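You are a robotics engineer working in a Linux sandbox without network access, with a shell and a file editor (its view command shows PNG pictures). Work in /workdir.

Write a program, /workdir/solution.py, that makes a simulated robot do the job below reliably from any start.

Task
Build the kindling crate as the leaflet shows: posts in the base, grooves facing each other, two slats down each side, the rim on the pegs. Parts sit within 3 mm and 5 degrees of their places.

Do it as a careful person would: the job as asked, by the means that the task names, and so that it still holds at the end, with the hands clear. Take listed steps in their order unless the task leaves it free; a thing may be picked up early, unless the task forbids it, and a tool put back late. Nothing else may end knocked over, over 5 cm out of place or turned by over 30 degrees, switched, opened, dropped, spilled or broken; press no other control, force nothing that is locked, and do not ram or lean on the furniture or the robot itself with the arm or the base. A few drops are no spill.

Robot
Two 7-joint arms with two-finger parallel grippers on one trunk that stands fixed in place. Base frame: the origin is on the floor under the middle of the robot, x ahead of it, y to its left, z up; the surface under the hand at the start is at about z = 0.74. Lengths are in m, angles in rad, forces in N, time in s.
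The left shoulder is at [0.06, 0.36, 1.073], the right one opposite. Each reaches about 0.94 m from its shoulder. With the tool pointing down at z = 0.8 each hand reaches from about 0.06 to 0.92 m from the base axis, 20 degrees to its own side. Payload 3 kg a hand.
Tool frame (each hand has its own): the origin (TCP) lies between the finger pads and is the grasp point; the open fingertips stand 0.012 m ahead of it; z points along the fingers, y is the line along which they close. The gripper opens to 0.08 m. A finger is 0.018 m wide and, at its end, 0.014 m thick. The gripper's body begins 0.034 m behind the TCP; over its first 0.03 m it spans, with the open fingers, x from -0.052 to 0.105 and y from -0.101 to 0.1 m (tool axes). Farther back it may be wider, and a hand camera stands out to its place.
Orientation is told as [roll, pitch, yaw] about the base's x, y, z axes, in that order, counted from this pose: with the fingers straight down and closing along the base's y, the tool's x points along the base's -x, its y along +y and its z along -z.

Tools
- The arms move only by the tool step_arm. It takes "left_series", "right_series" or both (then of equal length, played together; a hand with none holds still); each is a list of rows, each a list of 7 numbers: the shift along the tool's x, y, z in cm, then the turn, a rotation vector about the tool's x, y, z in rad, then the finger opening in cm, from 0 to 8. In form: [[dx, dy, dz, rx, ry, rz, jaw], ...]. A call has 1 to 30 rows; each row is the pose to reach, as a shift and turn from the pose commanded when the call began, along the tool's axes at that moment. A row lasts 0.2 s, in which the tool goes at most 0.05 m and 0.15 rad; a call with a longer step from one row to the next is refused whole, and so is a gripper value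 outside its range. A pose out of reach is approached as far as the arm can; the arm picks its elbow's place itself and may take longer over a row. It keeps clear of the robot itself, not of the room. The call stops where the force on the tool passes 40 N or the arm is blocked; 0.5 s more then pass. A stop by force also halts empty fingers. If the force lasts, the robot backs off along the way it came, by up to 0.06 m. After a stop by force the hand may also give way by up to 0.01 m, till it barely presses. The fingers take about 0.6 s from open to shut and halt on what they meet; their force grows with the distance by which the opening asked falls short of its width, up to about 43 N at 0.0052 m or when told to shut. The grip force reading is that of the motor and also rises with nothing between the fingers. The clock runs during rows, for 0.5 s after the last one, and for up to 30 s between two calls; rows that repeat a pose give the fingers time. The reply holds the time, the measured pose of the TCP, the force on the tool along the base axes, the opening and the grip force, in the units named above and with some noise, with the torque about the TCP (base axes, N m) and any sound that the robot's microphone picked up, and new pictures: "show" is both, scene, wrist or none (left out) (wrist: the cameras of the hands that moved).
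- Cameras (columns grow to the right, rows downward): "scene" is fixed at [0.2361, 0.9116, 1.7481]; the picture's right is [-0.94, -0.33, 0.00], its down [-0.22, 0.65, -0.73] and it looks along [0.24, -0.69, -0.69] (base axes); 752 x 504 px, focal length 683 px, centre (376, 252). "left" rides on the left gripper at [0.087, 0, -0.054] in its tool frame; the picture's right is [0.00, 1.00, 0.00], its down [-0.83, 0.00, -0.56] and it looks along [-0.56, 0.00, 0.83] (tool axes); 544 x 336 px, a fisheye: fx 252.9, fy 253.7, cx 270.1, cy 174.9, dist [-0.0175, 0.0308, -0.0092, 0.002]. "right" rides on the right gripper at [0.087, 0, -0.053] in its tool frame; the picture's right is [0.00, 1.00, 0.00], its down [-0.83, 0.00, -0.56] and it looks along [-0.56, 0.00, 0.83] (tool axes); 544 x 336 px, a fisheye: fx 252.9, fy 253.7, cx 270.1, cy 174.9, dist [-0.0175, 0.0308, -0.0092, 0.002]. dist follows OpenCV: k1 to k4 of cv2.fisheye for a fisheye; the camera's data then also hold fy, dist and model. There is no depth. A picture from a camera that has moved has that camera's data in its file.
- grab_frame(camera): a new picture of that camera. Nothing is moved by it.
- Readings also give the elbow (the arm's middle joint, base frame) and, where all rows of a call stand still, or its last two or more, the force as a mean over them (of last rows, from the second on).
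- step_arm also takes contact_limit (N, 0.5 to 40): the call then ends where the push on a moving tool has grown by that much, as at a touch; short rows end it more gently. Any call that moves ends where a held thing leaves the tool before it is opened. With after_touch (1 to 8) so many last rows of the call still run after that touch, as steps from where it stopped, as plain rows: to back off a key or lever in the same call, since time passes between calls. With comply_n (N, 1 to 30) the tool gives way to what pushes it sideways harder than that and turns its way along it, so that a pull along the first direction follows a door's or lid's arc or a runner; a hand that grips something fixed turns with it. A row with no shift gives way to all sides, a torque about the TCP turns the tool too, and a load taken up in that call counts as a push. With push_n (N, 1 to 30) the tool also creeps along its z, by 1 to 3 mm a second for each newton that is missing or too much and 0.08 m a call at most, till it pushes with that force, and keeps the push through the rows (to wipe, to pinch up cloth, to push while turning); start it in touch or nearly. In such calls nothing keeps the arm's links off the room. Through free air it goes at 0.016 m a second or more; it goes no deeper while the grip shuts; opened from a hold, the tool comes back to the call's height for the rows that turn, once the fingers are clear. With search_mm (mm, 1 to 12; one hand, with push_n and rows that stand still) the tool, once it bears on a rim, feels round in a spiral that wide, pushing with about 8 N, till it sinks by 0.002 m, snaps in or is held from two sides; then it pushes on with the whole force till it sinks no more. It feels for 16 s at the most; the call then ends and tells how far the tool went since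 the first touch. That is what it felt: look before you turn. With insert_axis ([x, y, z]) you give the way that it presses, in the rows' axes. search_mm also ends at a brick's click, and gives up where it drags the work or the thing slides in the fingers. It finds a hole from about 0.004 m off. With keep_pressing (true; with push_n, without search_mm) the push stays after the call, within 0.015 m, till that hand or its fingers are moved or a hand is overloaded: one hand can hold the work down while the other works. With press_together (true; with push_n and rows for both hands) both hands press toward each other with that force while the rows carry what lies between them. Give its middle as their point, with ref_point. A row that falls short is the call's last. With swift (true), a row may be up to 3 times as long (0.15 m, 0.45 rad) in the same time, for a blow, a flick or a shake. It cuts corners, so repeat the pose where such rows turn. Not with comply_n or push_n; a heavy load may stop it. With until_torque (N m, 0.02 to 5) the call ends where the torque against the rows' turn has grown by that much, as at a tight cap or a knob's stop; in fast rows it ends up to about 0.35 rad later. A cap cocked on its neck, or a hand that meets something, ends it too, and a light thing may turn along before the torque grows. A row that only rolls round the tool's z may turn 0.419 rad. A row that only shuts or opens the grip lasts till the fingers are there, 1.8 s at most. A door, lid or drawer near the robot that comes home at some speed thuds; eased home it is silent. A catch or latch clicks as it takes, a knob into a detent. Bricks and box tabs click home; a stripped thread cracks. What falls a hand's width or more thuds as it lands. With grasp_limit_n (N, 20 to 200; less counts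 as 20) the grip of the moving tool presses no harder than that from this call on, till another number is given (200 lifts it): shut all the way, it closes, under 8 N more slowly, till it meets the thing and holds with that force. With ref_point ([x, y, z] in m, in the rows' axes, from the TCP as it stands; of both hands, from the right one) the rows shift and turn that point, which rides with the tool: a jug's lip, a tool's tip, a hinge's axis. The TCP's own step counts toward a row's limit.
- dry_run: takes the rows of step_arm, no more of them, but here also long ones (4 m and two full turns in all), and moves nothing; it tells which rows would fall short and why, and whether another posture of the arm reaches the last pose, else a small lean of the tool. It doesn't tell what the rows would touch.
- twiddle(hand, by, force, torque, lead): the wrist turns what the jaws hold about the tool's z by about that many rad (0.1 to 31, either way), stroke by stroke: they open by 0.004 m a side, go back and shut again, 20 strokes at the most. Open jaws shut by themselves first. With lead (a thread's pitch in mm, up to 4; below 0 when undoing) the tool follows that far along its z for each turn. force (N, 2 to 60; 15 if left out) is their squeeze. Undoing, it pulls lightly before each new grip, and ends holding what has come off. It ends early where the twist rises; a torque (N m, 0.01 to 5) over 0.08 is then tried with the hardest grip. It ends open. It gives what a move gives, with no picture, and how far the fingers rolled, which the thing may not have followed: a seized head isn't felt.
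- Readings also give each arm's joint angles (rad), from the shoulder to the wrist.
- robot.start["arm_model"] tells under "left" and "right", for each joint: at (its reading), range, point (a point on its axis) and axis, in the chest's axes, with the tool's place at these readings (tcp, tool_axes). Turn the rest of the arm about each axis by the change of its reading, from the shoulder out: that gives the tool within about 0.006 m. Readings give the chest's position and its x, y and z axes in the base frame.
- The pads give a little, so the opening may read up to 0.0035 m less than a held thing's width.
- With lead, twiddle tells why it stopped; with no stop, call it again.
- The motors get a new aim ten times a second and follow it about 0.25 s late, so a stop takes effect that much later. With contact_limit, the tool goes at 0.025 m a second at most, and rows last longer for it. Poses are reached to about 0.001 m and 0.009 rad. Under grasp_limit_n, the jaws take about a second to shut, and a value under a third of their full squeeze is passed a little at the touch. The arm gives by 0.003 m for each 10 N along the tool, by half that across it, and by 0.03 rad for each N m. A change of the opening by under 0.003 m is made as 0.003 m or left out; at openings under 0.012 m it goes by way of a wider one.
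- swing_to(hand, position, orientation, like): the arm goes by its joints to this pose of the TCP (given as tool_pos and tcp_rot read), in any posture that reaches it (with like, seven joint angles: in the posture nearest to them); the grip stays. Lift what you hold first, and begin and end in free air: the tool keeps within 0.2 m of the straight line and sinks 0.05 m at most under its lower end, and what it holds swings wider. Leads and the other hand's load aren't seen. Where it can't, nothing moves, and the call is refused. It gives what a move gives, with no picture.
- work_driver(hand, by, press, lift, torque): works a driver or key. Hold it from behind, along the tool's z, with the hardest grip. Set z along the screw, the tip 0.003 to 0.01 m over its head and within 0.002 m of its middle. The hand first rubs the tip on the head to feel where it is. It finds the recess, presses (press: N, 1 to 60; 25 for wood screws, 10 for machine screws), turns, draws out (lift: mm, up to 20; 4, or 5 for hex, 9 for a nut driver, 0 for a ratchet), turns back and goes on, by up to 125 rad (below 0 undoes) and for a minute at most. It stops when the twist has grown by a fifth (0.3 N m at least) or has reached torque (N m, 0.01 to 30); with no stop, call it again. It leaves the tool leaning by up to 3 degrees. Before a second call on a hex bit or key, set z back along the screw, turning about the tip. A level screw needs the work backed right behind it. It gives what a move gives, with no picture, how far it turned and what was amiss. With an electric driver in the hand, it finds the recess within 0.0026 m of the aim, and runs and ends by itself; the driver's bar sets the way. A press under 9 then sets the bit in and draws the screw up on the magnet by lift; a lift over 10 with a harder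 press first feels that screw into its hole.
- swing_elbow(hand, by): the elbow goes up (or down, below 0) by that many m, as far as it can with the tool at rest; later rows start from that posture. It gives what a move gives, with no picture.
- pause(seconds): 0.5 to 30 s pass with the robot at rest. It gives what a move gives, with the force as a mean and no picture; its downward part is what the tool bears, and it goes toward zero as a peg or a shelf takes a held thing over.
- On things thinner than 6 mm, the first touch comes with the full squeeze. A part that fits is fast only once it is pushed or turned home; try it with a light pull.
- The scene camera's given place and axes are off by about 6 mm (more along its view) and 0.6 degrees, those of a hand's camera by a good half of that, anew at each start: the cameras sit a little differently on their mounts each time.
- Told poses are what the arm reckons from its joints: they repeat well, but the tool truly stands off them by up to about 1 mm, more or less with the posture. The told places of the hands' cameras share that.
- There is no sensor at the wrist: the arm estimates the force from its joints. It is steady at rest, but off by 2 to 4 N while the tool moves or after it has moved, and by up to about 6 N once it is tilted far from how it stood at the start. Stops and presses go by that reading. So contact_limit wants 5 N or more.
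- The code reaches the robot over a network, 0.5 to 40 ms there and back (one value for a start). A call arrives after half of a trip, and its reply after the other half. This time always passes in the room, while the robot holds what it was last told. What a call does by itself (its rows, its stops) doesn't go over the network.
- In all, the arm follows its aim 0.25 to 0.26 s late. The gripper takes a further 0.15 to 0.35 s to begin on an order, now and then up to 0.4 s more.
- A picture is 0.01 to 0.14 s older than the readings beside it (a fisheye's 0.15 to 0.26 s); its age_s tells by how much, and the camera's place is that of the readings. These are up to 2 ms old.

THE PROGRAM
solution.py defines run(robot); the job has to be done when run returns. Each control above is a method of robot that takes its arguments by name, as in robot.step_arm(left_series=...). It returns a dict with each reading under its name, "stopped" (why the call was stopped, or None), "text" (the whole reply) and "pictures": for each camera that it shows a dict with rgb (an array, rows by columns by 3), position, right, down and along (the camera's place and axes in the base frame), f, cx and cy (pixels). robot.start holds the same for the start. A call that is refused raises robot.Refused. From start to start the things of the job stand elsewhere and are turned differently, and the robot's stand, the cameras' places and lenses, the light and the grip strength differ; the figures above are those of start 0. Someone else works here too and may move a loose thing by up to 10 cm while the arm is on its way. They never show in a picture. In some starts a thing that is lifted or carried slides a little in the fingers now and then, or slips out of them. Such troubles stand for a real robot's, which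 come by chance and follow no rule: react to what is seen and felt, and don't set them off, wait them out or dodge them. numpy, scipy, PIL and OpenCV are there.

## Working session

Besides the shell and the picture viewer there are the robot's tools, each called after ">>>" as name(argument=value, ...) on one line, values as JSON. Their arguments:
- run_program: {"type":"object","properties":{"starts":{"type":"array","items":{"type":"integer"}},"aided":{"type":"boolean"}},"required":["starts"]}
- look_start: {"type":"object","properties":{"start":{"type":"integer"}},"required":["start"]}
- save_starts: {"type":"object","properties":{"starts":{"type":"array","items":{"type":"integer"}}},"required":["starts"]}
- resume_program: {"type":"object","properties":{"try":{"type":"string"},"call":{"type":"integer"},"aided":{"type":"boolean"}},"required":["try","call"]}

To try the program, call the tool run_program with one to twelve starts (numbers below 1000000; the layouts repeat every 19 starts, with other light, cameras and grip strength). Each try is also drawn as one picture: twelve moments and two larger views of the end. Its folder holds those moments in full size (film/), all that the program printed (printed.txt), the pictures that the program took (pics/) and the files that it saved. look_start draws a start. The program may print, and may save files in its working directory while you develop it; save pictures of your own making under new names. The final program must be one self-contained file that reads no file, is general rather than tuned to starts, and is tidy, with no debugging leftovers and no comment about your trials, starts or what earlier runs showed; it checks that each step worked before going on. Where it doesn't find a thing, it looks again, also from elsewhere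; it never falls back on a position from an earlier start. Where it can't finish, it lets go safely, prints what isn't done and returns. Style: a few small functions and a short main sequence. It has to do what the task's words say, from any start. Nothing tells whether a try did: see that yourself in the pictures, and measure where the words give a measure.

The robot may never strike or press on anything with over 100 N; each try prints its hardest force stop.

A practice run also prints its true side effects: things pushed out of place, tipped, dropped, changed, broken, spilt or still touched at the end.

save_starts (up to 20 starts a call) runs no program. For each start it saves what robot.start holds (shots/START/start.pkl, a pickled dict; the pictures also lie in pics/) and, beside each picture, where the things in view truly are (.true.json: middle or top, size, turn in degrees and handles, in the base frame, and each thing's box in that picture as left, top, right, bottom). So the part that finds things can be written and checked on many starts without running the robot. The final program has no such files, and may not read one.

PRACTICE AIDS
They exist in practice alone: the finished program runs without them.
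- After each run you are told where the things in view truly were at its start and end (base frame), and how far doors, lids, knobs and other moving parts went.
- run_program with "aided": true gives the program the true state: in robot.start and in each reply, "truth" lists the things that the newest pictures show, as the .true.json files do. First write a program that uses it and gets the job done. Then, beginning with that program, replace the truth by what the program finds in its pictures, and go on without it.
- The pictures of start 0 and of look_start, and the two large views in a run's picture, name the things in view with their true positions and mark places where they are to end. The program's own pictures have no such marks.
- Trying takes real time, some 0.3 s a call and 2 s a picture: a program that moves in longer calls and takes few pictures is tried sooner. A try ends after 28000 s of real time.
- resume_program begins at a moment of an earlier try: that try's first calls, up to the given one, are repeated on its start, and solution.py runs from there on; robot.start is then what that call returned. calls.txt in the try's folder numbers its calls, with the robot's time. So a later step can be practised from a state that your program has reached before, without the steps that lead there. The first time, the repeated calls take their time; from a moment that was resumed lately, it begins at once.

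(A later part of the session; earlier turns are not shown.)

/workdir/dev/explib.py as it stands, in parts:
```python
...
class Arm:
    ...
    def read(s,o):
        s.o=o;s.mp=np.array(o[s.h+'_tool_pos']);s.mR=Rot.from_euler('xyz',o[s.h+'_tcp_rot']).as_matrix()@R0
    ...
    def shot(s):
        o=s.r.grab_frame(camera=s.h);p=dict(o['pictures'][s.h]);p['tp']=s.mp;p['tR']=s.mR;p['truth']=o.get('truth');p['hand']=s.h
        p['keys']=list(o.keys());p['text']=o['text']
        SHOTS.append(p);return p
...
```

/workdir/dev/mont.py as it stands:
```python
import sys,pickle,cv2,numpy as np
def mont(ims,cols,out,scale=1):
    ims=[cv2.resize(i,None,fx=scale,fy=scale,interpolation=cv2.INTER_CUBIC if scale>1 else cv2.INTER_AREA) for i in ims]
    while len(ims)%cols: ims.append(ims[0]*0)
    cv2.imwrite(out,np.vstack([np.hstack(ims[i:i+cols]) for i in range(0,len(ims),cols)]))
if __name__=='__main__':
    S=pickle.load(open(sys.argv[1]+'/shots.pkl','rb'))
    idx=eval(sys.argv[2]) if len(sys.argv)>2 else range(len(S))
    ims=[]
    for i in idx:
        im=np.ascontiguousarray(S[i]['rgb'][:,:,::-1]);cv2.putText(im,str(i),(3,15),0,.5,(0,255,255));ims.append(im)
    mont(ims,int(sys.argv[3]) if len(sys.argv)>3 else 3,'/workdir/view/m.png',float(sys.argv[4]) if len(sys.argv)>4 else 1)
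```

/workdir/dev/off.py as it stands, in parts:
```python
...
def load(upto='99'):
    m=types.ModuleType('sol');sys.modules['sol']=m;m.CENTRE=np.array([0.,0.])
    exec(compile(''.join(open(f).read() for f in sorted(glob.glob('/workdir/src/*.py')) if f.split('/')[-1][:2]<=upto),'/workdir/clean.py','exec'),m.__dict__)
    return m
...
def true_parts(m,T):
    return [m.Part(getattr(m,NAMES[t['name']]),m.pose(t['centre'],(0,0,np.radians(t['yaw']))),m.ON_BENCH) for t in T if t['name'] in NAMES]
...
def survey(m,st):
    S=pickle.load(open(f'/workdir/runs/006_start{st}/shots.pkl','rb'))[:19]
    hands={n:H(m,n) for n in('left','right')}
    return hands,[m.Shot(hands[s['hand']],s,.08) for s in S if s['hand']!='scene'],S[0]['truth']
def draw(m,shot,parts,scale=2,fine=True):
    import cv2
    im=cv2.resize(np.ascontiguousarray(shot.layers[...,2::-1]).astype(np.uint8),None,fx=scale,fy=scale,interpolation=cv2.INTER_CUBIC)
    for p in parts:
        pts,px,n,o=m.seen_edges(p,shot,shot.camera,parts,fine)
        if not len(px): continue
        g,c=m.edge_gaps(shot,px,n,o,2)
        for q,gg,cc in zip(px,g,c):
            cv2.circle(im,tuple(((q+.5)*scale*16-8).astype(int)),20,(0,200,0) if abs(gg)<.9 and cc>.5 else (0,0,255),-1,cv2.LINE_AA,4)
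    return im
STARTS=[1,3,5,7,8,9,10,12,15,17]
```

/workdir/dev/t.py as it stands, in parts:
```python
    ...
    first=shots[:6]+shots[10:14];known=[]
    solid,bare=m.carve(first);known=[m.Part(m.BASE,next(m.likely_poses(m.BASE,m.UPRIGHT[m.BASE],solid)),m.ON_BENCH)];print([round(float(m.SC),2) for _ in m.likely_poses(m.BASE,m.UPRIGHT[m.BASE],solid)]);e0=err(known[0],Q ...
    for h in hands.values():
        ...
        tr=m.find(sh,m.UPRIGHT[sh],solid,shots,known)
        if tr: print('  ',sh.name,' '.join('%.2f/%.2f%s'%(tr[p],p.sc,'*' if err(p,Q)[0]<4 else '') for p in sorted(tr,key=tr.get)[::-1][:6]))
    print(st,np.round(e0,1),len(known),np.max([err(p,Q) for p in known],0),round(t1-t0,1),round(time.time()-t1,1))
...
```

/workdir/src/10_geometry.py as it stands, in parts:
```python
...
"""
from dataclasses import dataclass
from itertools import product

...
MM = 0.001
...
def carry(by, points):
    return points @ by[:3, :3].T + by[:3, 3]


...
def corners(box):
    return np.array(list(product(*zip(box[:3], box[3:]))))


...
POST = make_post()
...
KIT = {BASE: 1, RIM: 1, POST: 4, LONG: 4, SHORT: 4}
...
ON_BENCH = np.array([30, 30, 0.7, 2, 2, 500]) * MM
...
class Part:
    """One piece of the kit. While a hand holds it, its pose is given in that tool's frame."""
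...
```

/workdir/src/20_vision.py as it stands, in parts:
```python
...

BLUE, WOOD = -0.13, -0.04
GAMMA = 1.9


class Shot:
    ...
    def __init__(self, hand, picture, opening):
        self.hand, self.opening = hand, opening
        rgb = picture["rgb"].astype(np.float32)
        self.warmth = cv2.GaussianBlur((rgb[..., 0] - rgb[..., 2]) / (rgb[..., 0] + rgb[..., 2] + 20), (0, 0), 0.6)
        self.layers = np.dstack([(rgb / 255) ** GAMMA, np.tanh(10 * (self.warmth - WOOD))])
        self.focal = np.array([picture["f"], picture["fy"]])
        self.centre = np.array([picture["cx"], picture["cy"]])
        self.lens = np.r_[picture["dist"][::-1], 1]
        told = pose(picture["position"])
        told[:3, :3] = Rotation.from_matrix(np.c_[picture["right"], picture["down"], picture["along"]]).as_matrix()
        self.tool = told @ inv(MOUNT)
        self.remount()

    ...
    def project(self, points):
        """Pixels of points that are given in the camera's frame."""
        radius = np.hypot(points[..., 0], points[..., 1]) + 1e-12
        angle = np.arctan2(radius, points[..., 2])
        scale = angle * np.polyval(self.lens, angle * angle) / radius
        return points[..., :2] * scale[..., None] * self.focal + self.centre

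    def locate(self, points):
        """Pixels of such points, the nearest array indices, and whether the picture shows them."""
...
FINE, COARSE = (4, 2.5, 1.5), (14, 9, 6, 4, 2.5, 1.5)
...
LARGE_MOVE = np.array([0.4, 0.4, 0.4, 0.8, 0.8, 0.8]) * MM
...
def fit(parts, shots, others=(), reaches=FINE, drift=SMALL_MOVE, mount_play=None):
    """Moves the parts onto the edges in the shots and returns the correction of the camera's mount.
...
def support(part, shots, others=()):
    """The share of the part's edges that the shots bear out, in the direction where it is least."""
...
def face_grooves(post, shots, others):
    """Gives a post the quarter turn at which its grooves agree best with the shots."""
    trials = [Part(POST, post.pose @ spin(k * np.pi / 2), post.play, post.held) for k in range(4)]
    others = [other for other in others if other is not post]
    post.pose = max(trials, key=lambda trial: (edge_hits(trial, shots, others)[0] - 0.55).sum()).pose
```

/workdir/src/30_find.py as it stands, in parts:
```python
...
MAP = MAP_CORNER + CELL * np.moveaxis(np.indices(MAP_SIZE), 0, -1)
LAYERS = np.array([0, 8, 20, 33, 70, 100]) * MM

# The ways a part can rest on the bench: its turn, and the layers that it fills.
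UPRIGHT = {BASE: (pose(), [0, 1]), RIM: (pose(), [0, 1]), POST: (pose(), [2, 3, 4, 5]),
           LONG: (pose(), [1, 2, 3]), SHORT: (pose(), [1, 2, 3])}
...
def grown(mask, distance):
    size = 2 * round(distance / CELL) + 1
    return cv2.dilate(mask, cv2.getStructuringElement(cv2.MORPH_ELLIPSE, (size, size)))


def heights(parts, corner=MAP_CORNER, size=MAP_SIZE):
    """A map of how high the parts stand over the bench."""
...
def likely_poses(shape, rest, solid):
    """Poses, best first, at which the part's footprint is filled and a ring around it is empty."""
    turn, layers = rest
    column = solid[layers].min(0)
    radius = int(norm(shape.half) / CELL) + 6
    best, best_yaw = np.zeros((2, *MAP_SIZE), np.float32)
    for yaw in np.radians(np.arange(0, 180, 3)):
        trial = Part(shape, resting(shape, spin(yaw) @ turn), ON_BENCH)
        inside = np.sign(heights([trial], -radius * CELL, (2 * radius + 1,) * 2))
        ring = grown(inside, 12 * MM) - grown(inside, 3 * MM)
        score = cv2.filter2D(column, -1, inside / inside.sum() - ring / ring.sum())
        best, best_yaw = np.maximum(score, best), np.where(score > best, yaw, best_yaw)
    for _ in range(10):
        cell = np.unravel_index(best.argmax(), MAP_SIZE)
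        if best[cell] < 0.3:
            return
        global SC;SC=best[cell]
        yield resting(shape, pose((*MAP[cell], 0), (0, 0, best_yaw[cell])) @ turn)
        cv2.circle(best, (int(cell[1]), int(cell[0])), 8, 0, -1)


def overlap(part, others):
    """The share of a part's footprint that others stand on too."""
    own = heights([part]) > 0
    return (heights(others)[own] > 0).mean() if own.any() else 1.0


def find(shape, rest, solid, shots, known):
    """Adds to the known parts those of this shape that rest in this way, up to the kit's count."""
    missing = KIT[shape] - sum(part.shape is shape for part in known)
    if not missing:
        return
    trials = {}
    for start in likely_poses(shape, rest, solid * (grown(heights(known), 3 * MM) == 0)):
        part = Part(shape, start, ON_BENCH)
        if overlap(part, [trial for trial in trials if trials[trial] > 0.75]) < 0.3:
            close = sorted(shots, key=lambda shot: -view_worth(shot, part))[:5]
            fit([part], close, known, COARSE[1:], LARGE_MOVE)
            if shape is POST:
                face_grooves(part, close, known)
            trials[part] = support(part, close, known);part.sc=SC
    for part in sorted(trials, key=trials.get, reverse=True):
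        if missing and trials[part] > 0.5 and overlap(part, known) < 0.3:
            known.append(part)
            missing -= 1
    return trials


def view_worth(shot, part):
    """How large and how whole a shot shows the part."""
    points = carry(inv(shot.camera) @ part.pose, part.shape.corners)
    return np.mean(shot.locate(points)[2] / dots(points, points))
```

View /workdir/start0/pics/000_scene.png

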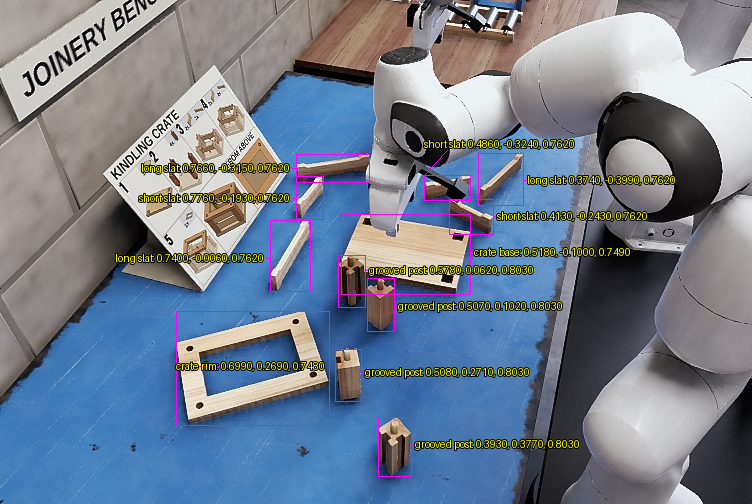

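View /workdir/view/lay.png

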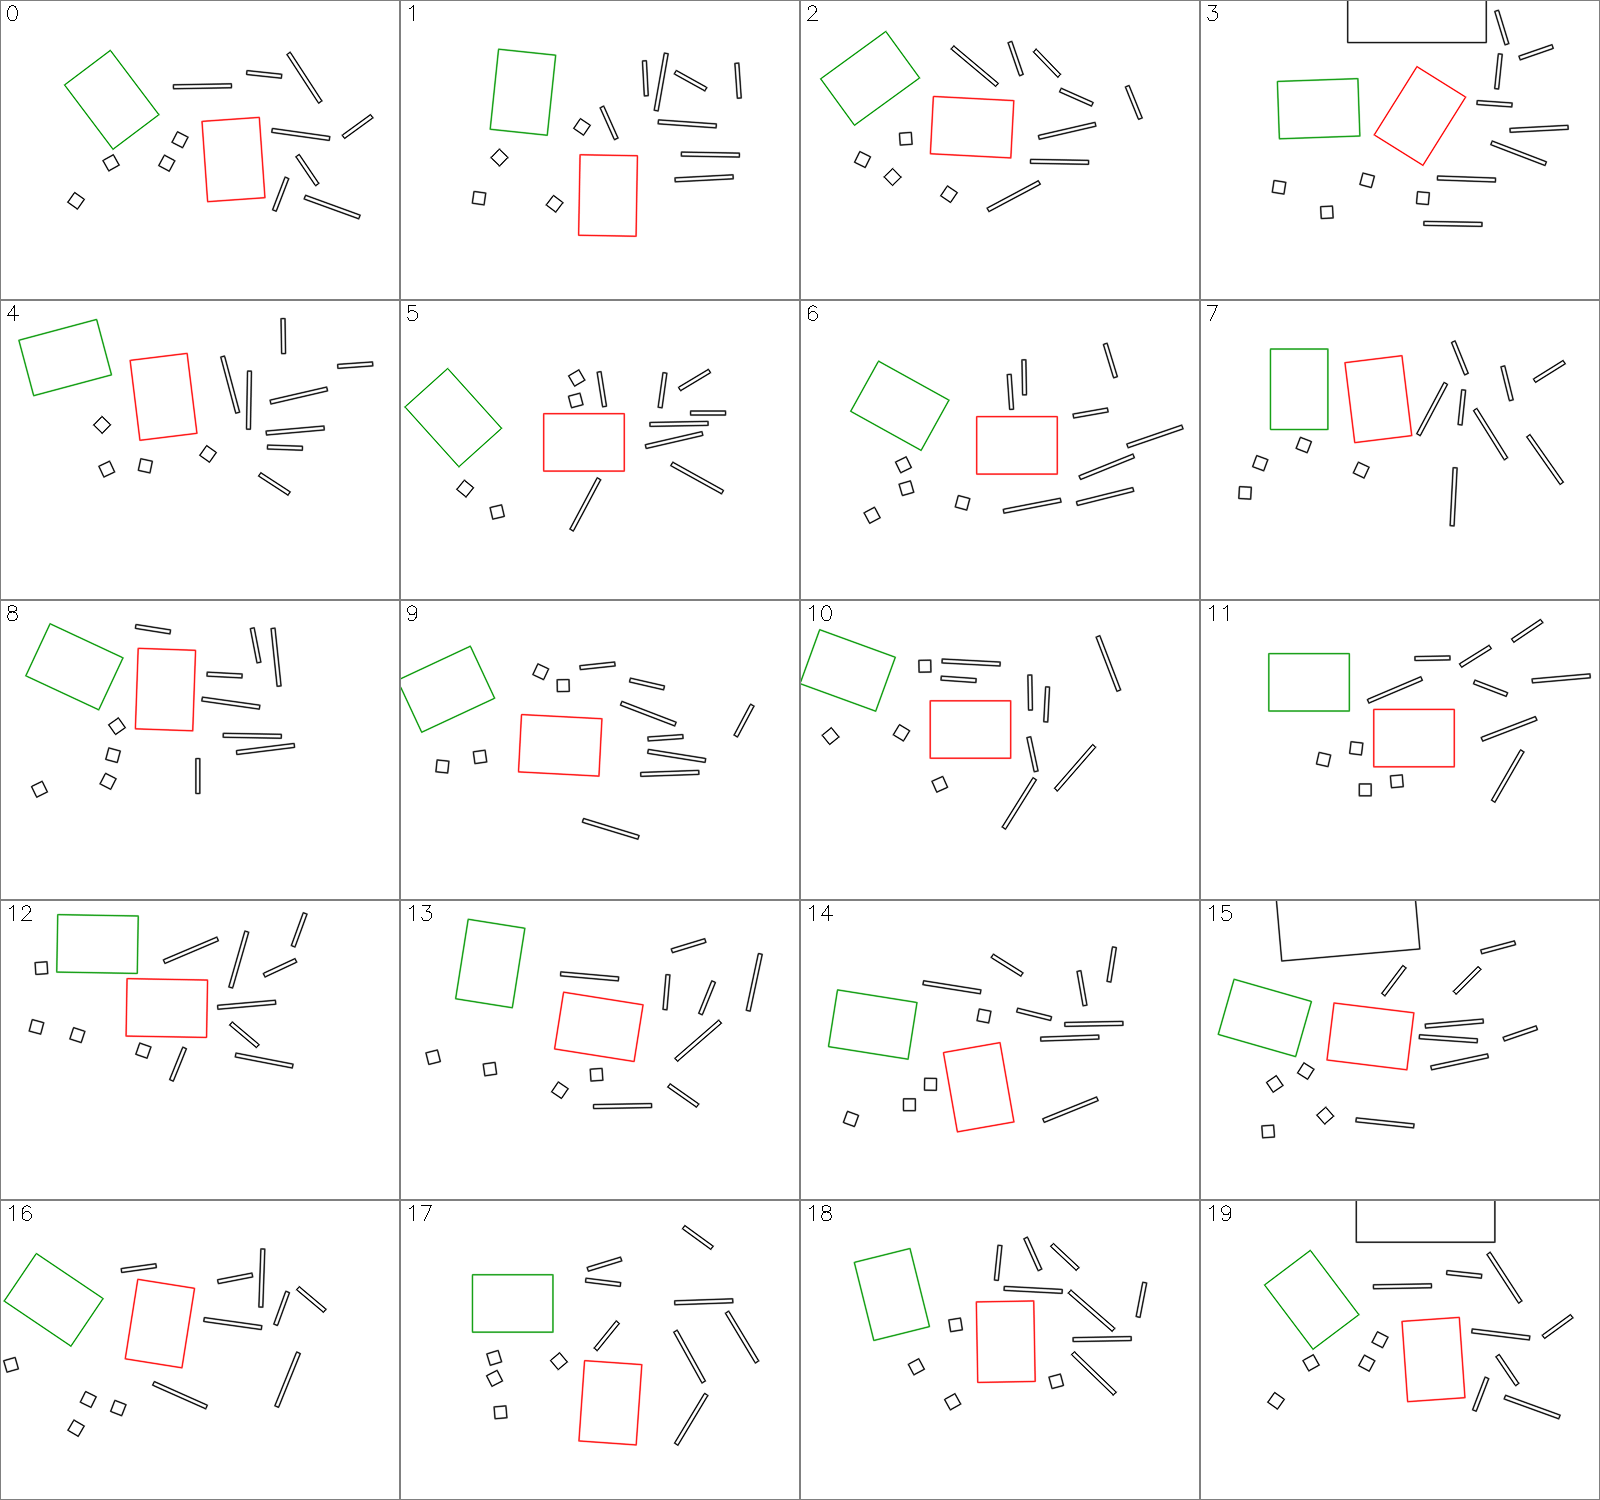

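```bash
cd /workdir && python dev/mont.py runs/005_start0 "range(3,12)" 3 && cat runs/005_start0/calls.txt | head -20; ls runs/005_start0
```

```text
1 1.7 s step_arm
2 1.8 s grab_frame
3 3.9 s step_arm
4 3.9 s grab_frame
5 6.0 s step_arm
6 6.0 s grab_frame
7 8.1 s step_arm
8 8.1 s grab_frame
9 10.2 s step_arm
10 10.2 s grab_frame
11 12.3 s step_arm
12 12.3 s grab_frame
13 14.3 s step_arm
14 14.3 s grab_frame
15 16.6 s step_arm
16 16.6 s grab_frame
17 18.5 s step_arm
18 18.5 s grab_frame
19 20.3 s step_arm
20 20.3 s grab_frame
calls.txt
film
film.png
pics
printed.txt
shots.pkl
solution.py
```

View /workdir/view/m.png

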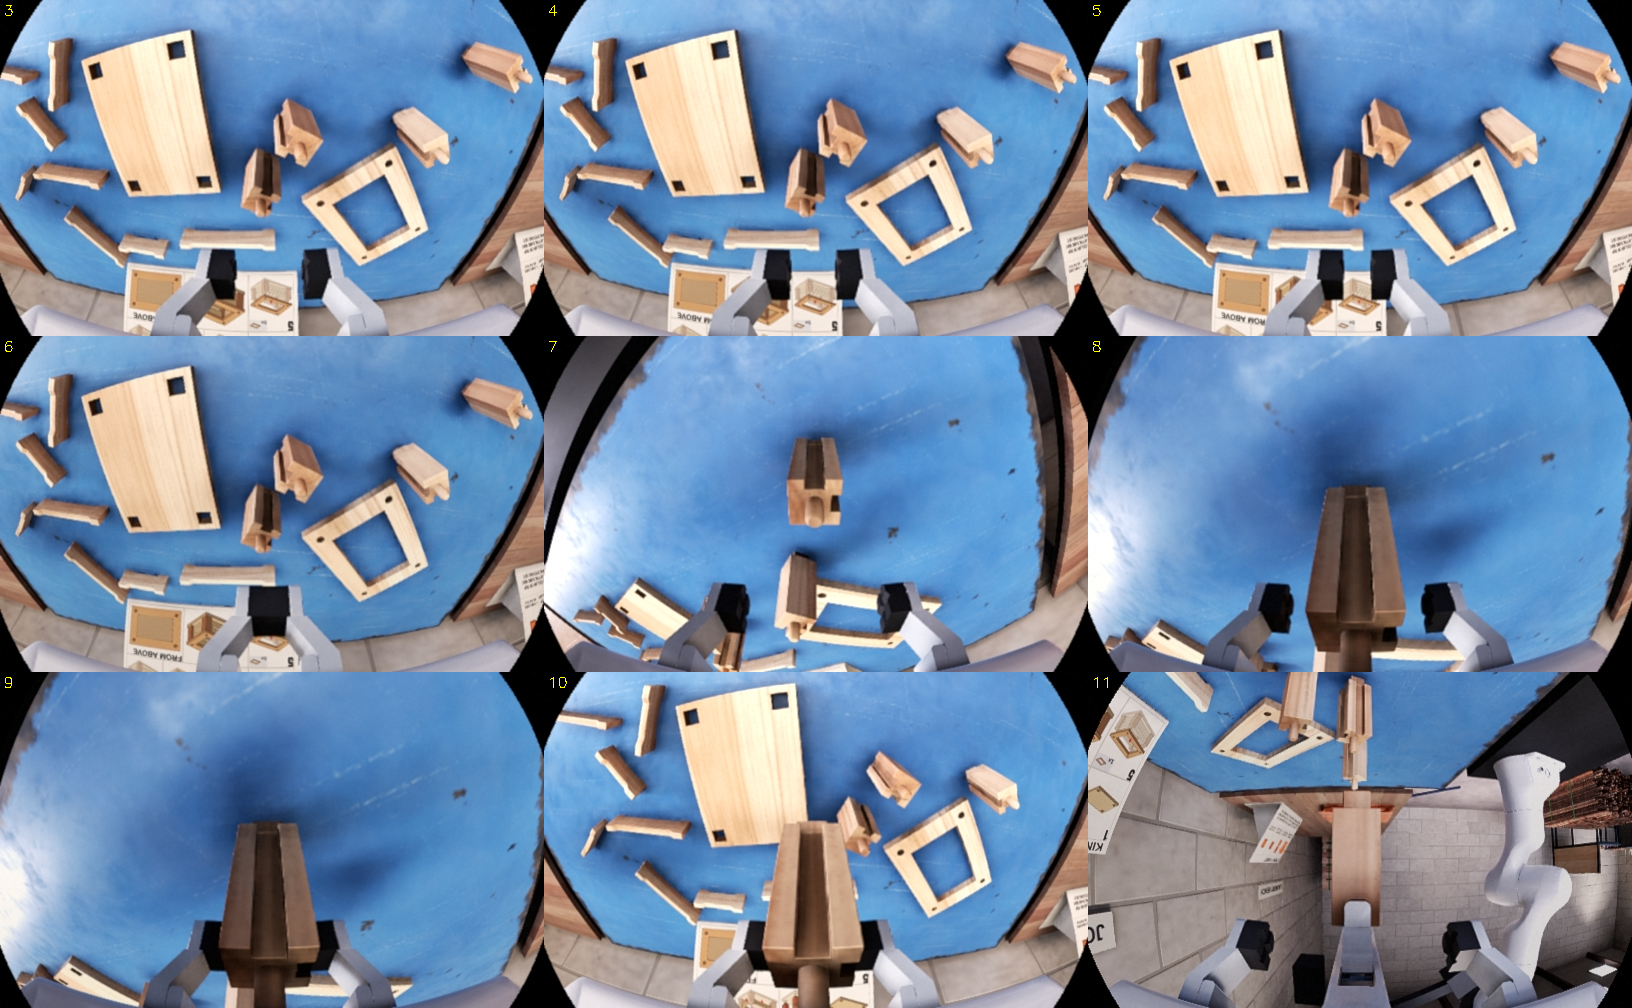

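```bash
cd /workdir/dev && cat > wb.py <<'E'
from off import *
import cv2
m=load('30')
for s in range(0,20,3):
    d=pickle.load(open(f'../shots/{s}/start.pkl','rb'));print(d['chest position'],end=' ')
print()
for st in STARTS:
    S=pickle.load(open(f'/workdir/runs/006_start{st}/shots.pkl','rb'))[:19];S=[s for s in S if s['hand']!='scene']
    hands,shots,T=survey(m,st);Q=true_parts(m,T)
    for h in hands:
        W=[];B=[];A=[];F=[]
        for s,raw in zip(shots,S):
            if raw['hand']!=h: continue
            mask=np.zeros(s.warmth.shape,np.uint8)
            for q in Q:
                for b in q.shape.boxes:
                    P=m.carry(np.linalg.inv(s.camera)@q.pose,m.corners(b))
                    if (P[:,2]>.6*np.linalg.norm(P,axis=1)).all() and q.shape not in(m.BASE,m.RIM): cv2.fillConvexPoly(mask,cv2.convexHull(s.project(P).astype(np.int32)),1)
            mask=cv2.erode(mask,np.ones((9,9),np.uint8))>0
            W.append(s.warmth[mask&~s.fingers])
            free=(m.grown(m.heights(Q),.06)==0)&(abs(m.MAP[...,0]-.55)<.25)&(abs(m.MAP[...,1])<.55)
            P=m.carry(np.linalg.inv(s.camera),np.insert(m.MAP[free],2,.74,axis=1));_,c,sh=s.locate(P);B.append(s.warmth[c][sh])
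            A.append(np.percentile(s.warmth[:250,80:-80],25));F.append(np.median(s.warmth[-8:,60:140]))
        print(st,h[0],'wood',np.percentile(np.concatenate(W),[3,10,50]),'bench',np.percentile(np.concatenate(B),[10,50,90,95]),'p25',np.array(A)[[0,1,2,3,4,6,8]],'grip %.2f'%np.median(F))
E
OMP_NUM_THREADS=1 python wb.py
```

```text
[0.0001, 0.0001, 1.0731] [0.0, -0.0, 1.0729] [0.0002, -0.0, 1.073] [-0.0001, -0.0001, 1.073] [-0.0001, 0.0002, 1.073] [-0.0001, 0.0001, 1.0729] [0.0001, 0.0, 1.073] 
1 l wood [0.09 0.12 0.22] bench [-0.46 -0.41 -0.31 -0.27] p25 [-0.46 -0.4  -0.44 -0.45 -0.42 -0.44 -0.4 ] grip -0.04
1 r wood [0.04 0.06 0.12] bench [-0.49 -0.44 -0.35 -0.25] p25 [-0.49 -0.45 -0.48 -0.48 -0.46 -0.47 -0.44] grip -0.08
3 l wood [0.04 0.1  0.23] bench [-0.36 -0.3  -0.19 -0.16] p25 [-0.35 -0.3  -0.34 -0.34 -0.32 -0.36 -0.32] grip -0.02
3 r wood [-0.11  0.02  0.14] bench [-0.39 -0.33 -0.2  -0.14] p25 [-0.37 -0.33 -0.36 -0.36 -0.34 -0.38 -0.34] grip -0.05
5 l wood [0.09 0.14 0.25] bench [-0.4  -0.34 -0.23 -0.18] p25 [-0.38 -0.33 -0.38 -0.38 -0.33 -0.36 -0.35] grip -0.01
5 r wood [-0.01  0.06  0.18] bench [-0.42 -0.37 -0.26 -0.18] p25 [-0.41 -0.36 -0.41 -0.41 -0.38 -0.41 -0.37] grip -0.03
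7 l wood [0.07 0.09 0.19] bench [-0.46 -0.4  -0.3  -0.26] p25 [-0.46 -0.4  -0.46 -0.46 -0.43 -0.47 -0.42] grip -0.07
7 r wood [0.04 0.07 0.14] bench [-0.46 -0.4  -0.31 -0.26] p25 [-0.45 -0.42 -0.45 -0.45 -0.43 -0.47 -0.4 ] grip -0.09
8 l wood [0.09 0.11 0.17] bench [-0.46 -0.4  -0.31 -0.26] p25 [-0.45 -0.44 -0.44 -0.44 -0.44 -0.46 -0.43] grip -0.04
8 r wood [0.05 0.07 0.12] bench [-0.49 -0.44 -0.25 -0.09] p25 [-0.48 -0.43 -0.47 -0.48 -0.47 -0.5  -0.43] grip -0.06
9 l wood [-0.07  0.11  0.22] bench [-0.41 -0.34 -0.26 -0.22] p25 [-0.4  -0.36 -0.4  -0.4  -0.37 -0.39 -0.37] grip -0.01
9 r wood [-0.1  -0.07 -0.01] bench [-0.57 -0.52 -0.45 -0.41] p25 [-0.56 -0.52 -0.56 -0.55 -0.54 -0.57 -0.53] grip -0.23
10 l wood [0.1  0.12 0.2 ] bench [-0.47 -0.43 -0.35 -0.31] p25 [-0.46 -0.45 -0.46 -0.46 -0.45 -0.46 -0.44] grip -0.05
10 r wood [0.03 0.07 0.14] bench [-0.52 -0.48 -0.39 -0.31] p25 [-0.51 -0.47 -0.5  -0.5  -0.49 -0.5  -0.45] grip -0.11
12 l wood [0.08 0.11 0.18] bench [-0.41 -0.35 -0.25 -0.21] p25 [-0.4  -0.35 -0.4  -0.4  -0.37 -0.39 -0.36] grip -0.04
12 r wood [0.04 0.07 0.15] bench [-0.42 -0.36 -0.27 -0.22] p25 [-0.4  -0.34 -0.4  -0.41 -0.37 -0.41 -0.34] grip -0.04
15 l wood [0.07 0.12 0.18] bench [-0.4  -0.34 -0.23 -0.2 ] p25 [-0.38 -0.33 -0.38 -0.38 -0.33 -0.37 -0.35] grip -0.04
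15 r wood [0.06 0.09 0.15] bench [-0.4  -0.35 -0.24 -0.16] p25 [-0.39 -0.33 -0.38 -0.39 -0.35 -0.39 -0.34] grip -0.02
17 l wood [0.06 0.09 0.17] bench [-0.46 -0.4  -0.31 -0.27] p25 [-0.44 -0.37 -0.42 -0.43 -0.4  -0.45 -0.44] grip -0.08
17 r wood [0.04 0.06 0.11] bench [-0.48 -0.43 -0.33  0.05] p25 [-0.47 -0.42 -0.46 -0.46 -0.43 -0.47 -0.44] grip -0.09
```

```bash
cd /workdir && python - <<'E'
import re
p='src/20_vision.py';s=open(p).read()
s=s.replace('''BLUE, WOOD = -0.13, -0.04
GAMMA = 1.9

''','''BLUE, WOOD = -0.08, 0.02
GAMMA = 1.9


def warmth(picture):
    """For each pixel, how much more red than blue it is."""
    red, _, blue = cv2.split(picture["rgb"].astype(np.float32))
    return cv2.GaussianBlur((red - blue) / (red + blue + 20), (0, 0), 0.6)


def colour_cast(picture):
    """The warmth of the gripper's white housing, which shows along the bottom of the picture."""
    return np.median(warmth(picture)[-8:, np.r_[60:140, -140:-60]])

''')
s=s.replace('''        rgb = picture["rgb"].astype(np.float32)
        self.warmth = cv2.GaussianBlur((rgb[..., 0] - rgb[..., 2]) / (rgb[..., 0] + rgb[..., 2] + 20), (0, 0), 0.6)
        self.layers = np.dstack([(rgb / 255) ** GAMMA, np.tanh(10 * (self.warmth - WOOD))])
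''','''        self.warmth = warmth(picture) - hand.cast
        light = (picture["rgb"].astype(np.float32) / 255) ** GAMMA
        self.layers = np.dstack([light, np.tanh(10 * (self.warmth - WOOD))])
''')
open(p,'w').write(s)
p='src/30_find.py';s=open(p).read()
s=s.replace("        global SC;SC=best[cell]\n","").replace("    return trials\n","")
a=s.index('def find(');b=s.index('def view_worth')
s=s[:a]+s[b:].rstrip()+'''


def best_shots(part, shots):
    return sorted(shots, key=lambda shot: view_worth(shot, part))[-5:]


def refit(part, shots, others, guesses=(), drift=LARGE_MOVE):
    """Fits the part from where it is expected, then from other guesses; returns the best support."""
    others = [other for other in others if other is not part]
    best = 0
    for start, reaches in [(part.pose, COARSE[2:]), *product([part.pose, *guesses], [COARSE])]:
        trial = replace(part, pose=start)
        fit([trial], shots, others, reaches, drift)
        if part.shape is POST and not part.held and not part.slot:
            face_grooves(trial, shots, others)
            fit([trial], shots, others, FINE, drift)
        share = support(trial, shots, others)
        if share > best + 0.05:
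            best, part.pose = share, trial.pose
        if best > SURE:
            break
    return best


def find(shape, rest, solid, shots, known):
    """Adds to the known parts those of this shape that rest in this way, up to the kit's count."""
    missing = KIT[shape] - sum(part.shape is shape for part in known)
    if not missing:
        return
    trials = {}
    for start, score in likely_poses(shape, rest, solid * (grown(heights(known), 3 * MM) == 0)):
        part = Part(shape, start, ON_BENCH)
        sure = [trial for trial in trials if trials[trial] > SURE]
        if len(sure) < missing and overlap(part, sure) < 0.3:
            trials[part] = 0.7 * refit(part, best_shots(part, shots), known) + 0.3 * score
    for part in sorted(trials, key=trials.get, reverse=True):
        if missing and trials[part] > 0.52 and overlap(part, known) < 0.3:
            known.append(part)
            missing -= 1
    return trials


'''
s=s.replace("(0, 0, best_yaw[cell])) @ turn)\n","(0, 0, best_yaw[cell])) @ turn), best[cell]\n")
s=s.replace('"""Poses, best first,','"""Poses and scores, best first,')
s=s.replace("LAYERS = np.array([0, 8, 20, 33, 70, 100]) * MM\n","LAYERS = np.array([0, 8, 20, 33, 70, 100]) * MM\nDOUBTFUL, SURE = 0.4, 0.7\n")
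open(p,'w').write(s)
p='src/10_geometry.py';s=open(p).read()
s=s.replace("import dataclass\n","import dataclass, replace\n")
open(p,'w').write(s)
p='dev/t.py';s=open(p).read()
s=s.replace("next(m.likely_poses(m.BASE,m.UPRIGHT[m.BASE],solid))","next(m.likely_poses(m.BASE,m.UPRIGHT[m.BASE],solid))[0]").replace("print([round(float(m.SC),2) for _ in m.likely_poses(m.BASE,m.UPRIGHT[m.BASE],solid)]);","print([round(float(h.cast),2) for h in hands.values()],end='');")
s=s.replace("'%.2f/%.2f%s'%(tr[p],p.sc,","'%.2f%s'%(tr[p],").replace("[::-1][:6]))","[::-1][:6]),end='')")
open(p,'w').write(s)
p='dev/off.py';s=open(p).read()
s=s.replace("    return hands,[m.Shot","    hands['left'].cast=m.colour_cast(S[0]);hands['right'].cast=m.colour_cast(S[1])\n    return hands,[m.Shot")
s=s.replace("np.ascontiguousarray(shot.layers[...,2::-1]).astype(np.uint8)","np.ascontiguousarray(255*shot.layers[...,2::-1]**(1/m.GAMMA)).astype(np.uint8)")
open(p,'w').write(s)
E
cd dev && OMP_NUM_THREADS=1 python t.py
```

```text
[-0.06, -0.11]   rim 0.95*   post 0.91* 0.90* 0.85* 0.85*   long slat 0.94* 0.93* 0.93* 0.82*   short slat 0.92* 0.89* 0.88* 0.85* 0.471 [4.1 1. ] 14 [2.19 0.61] 3.8 2.6
[-0.03, -0.1]   rim 0.92*   post 0.88* 0.87* 0.80* 0.78*   long slat 0.93* 0.91* 0.89* 0.86*   short slat 0.89* 0.83* 0.81* 0.70* 0.33 0.293 [2.2 1. ] 14 [2.06 0.56] 3.6 2.6
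[-0.07, -0.06]   rim 0.95*   post 0.90* 0.78* 0.73* 0.57* 0.38 0.31   long slat 0.93* 0.92* 0.88* 0.86*   short slat 0.89* 0.85* 0.84* 0.73*5 [3.6 0. ] 14 [1.77 0.58] 3.4 3.6
[-0.14, -0.16]   rim 0.91*   post 0.92* 0.89* 0.86* 0.78*   long slat 0.91* 0.91* 0.90* 0.88* 0.61   short slat 0.89* 0.88* 0.85* 0.81* 0.347 [1.4 1. ] 14 [1.31 0.78] 3.6 2.8
[-0.06, -0.07]   rim 0.91*   post 0.87* 0.81* 0.81* 0.69* 0.38 0.32   long slat 0.92* 0.91* 0.90* 0.86*   short slat 0.92* 0.89* 0.88* 0.86*8 [6.4 1. ] 14 [1.31 0.74] 3.6 3.9
[-0.06, -0.27]   rim 0.92*   post 0.86* 0.78* 0.77* 0.75*   long slat 0.92* 0.91* 0.89* 0.88*   short slat 0.92* 0.90* 0.88* 0.81*9 [3.6 0. ] 14 [2.1  0.37] 3.5 2.2
[-0.06, -0.12]   rim 0.93*   post 0.87* 0.86* 0.85* 0.83*   long slat 0.92* 0.87* 0.84* 0.82*   short slat 0.93* 0.92* 0.87* 0.86*10 [2. 0.] 14 [1.25 0.6 ] 2.9 2.2
[-0.05, -0.09]   rim 0.89*   post 0.90* 0.87* 0.86* 0.79*   long slat 0.92* 0.92* 0.91* 0.87*   short slat 0.94* 0.94* 0.91* 0.79*12 [1. 1.] 14 [1.64 0.46] 3.0 2.2
[-0.07, -0.07]   rim 0.97*   post 0.87* 0.83* 0.80* 0.60* 0.30 0.29   long slat 0.92* 0.90* 0.89* 0.89*   short slat 0.89* 0.89* 0.84* 0.83*15 [4. 1.] 14 [1.67 0.6 ] 3.0 2.8
[-0.09, -0.15]   rim 0.93*   post 0.89* 0.83* 0.81* 0.79*   long slat 0.91* 0.91* 0.90* 0.89*   short slat 0.92* 0.91* 0.89* 0.80*17 [3. 1.] 14 [2.15 0.63] 2.9 2.4
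```

```bash
cd /workdir && ls runs/006_start8/pics | head -12; cat runs/006_start8/pics/002_left.json 2>/dev/null | head -30; df -h . | tail -1; python - <<'E'
import pickle
S=pickle.load(open('/workdir/runs/006_start8/shots.pkl','rb'))
print(S[5]['truth'][:2],S[5]['text'],[t['name'] for t in S[5]['truth']])
d=pickle.load(open('/workdir/shots/0/start.pkl','rb'));print(d['arm_model']['left'])
E
cat runs/006_start8/printed.txt | head -30
```

```text
000_left.json
000_left.png
000_right.json
000_right.png
000_scene.json
000_scene.png
003_left.json
003_left.png
006_left.json
006_left.png
008_left.json
008_left.png
/dev/vda        252G  1.7G   80G   3% /
[{'name': 'crate base', 'centre': [0.73, 0.106, 0.749], 'size': [0.244, 0.174, 0.018], 'yaw': 178.0, 'tilt': 0, 'foot_top_z': [0.74, 0.758]}, {'name': 'grooved post', 'centre': [0.428, 0.488, 0.803], 'size': [0.036, 0.036, 0.126], 'yaw': 116.0, 'tilt': 0, 'foot_top_z': [0.74, 0.866]}] taken ['crate base', 'grooved post', 'grooved post', 'grooved post', 'grooved post', 'long slat', 'long slat', 'long slat', 'long slat', 'short slat', 'short slat', 'short slat', 'short slat', 'crate rim']
{'at': [0.51208, -0.04241, 0.09041, 2.28341, 0.00489, 0.89867, 0.59708], 'range': [[-2.86234, 2.86234], [-1.72788, 1.72788], [-2.86234, 2.86234], [0.10472, 3.03687], [-2.86234, 2.86234], [-0.57596, 3.12414], [-3.64774, 2.07694]], 'point': [[0.06, 0.36, 0.0], [0.06, 0.36, 0.0], [0.0483, 0.3666, 0.3157], [0.1162, 0.3198, 0.3192], [0.4068, 0.1209, 0.1452], [0.4068, 0.1209, 0.1452], [0.4796, 0.0711, 0.0384]], 'axis': [[0.0, 0.0, -1.0], [0.49, 0.8717, 0.0], [0.0369, -0.0207, -0.9991], [0.5666, 0.824, 0.0038], [-0.6469, 0.442, 0.6214], [0.5641, 0.8257, 0.0], [-0.0014, 0.0009, 1.0]], 'slides': [False, False, False, False, False, False, False], 'tcp':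 [0.4797, 0.071, -0.0616], 'tool_axes': [[-1.0, 0.0023, -0.0014], [0.0023, 1.0, -0.0009], [0.0014, -0.0009, -1.0]]}
SHORT [-0.01365301 -0.00749298 -0.00210049]
real 68.21890592575073
t: 61.6
left_tool_pos: [0.6109, 0.0451, 0.7587]
left_tcp_rot: [0.002, 0.003, -1.602]
left_ft_force: [1.4, -0.9, 0.8]
left_ft_torque: [0.02, 0.04, 0.29]
left_gripper_width: 0.0198
left_gripper_force: 0
t: 62.7
left_tool_pos: [0.6109, 0.0453, 0.7586]
left_tcp_rot: [0.002, 0.003, -1.602]
left_ft_force: [1.3, -0.9, 0.6]
left_mean force: [1.23, -0.79, 0.83]
left_ft_torque: [0.13, 0.04, 0.33]
left_gripper_width: 0.0106
left_gripper_force: 25.9
left_join
t: 64.8
left_tool_pos: [0.5409, 0.0453, 0.7591]
left_tcp_rot: [0.004, 0.002, -1.604]
left_ft_force: [0.4, -0.8, -0.2]
left_ft_torque: [0.06, 0.19, 0.05]
left_gripper_width: 0.0106
left_gripper_force: 25.9
left_joint angles: [0.386, 0.635, 0.175, 2.08
```

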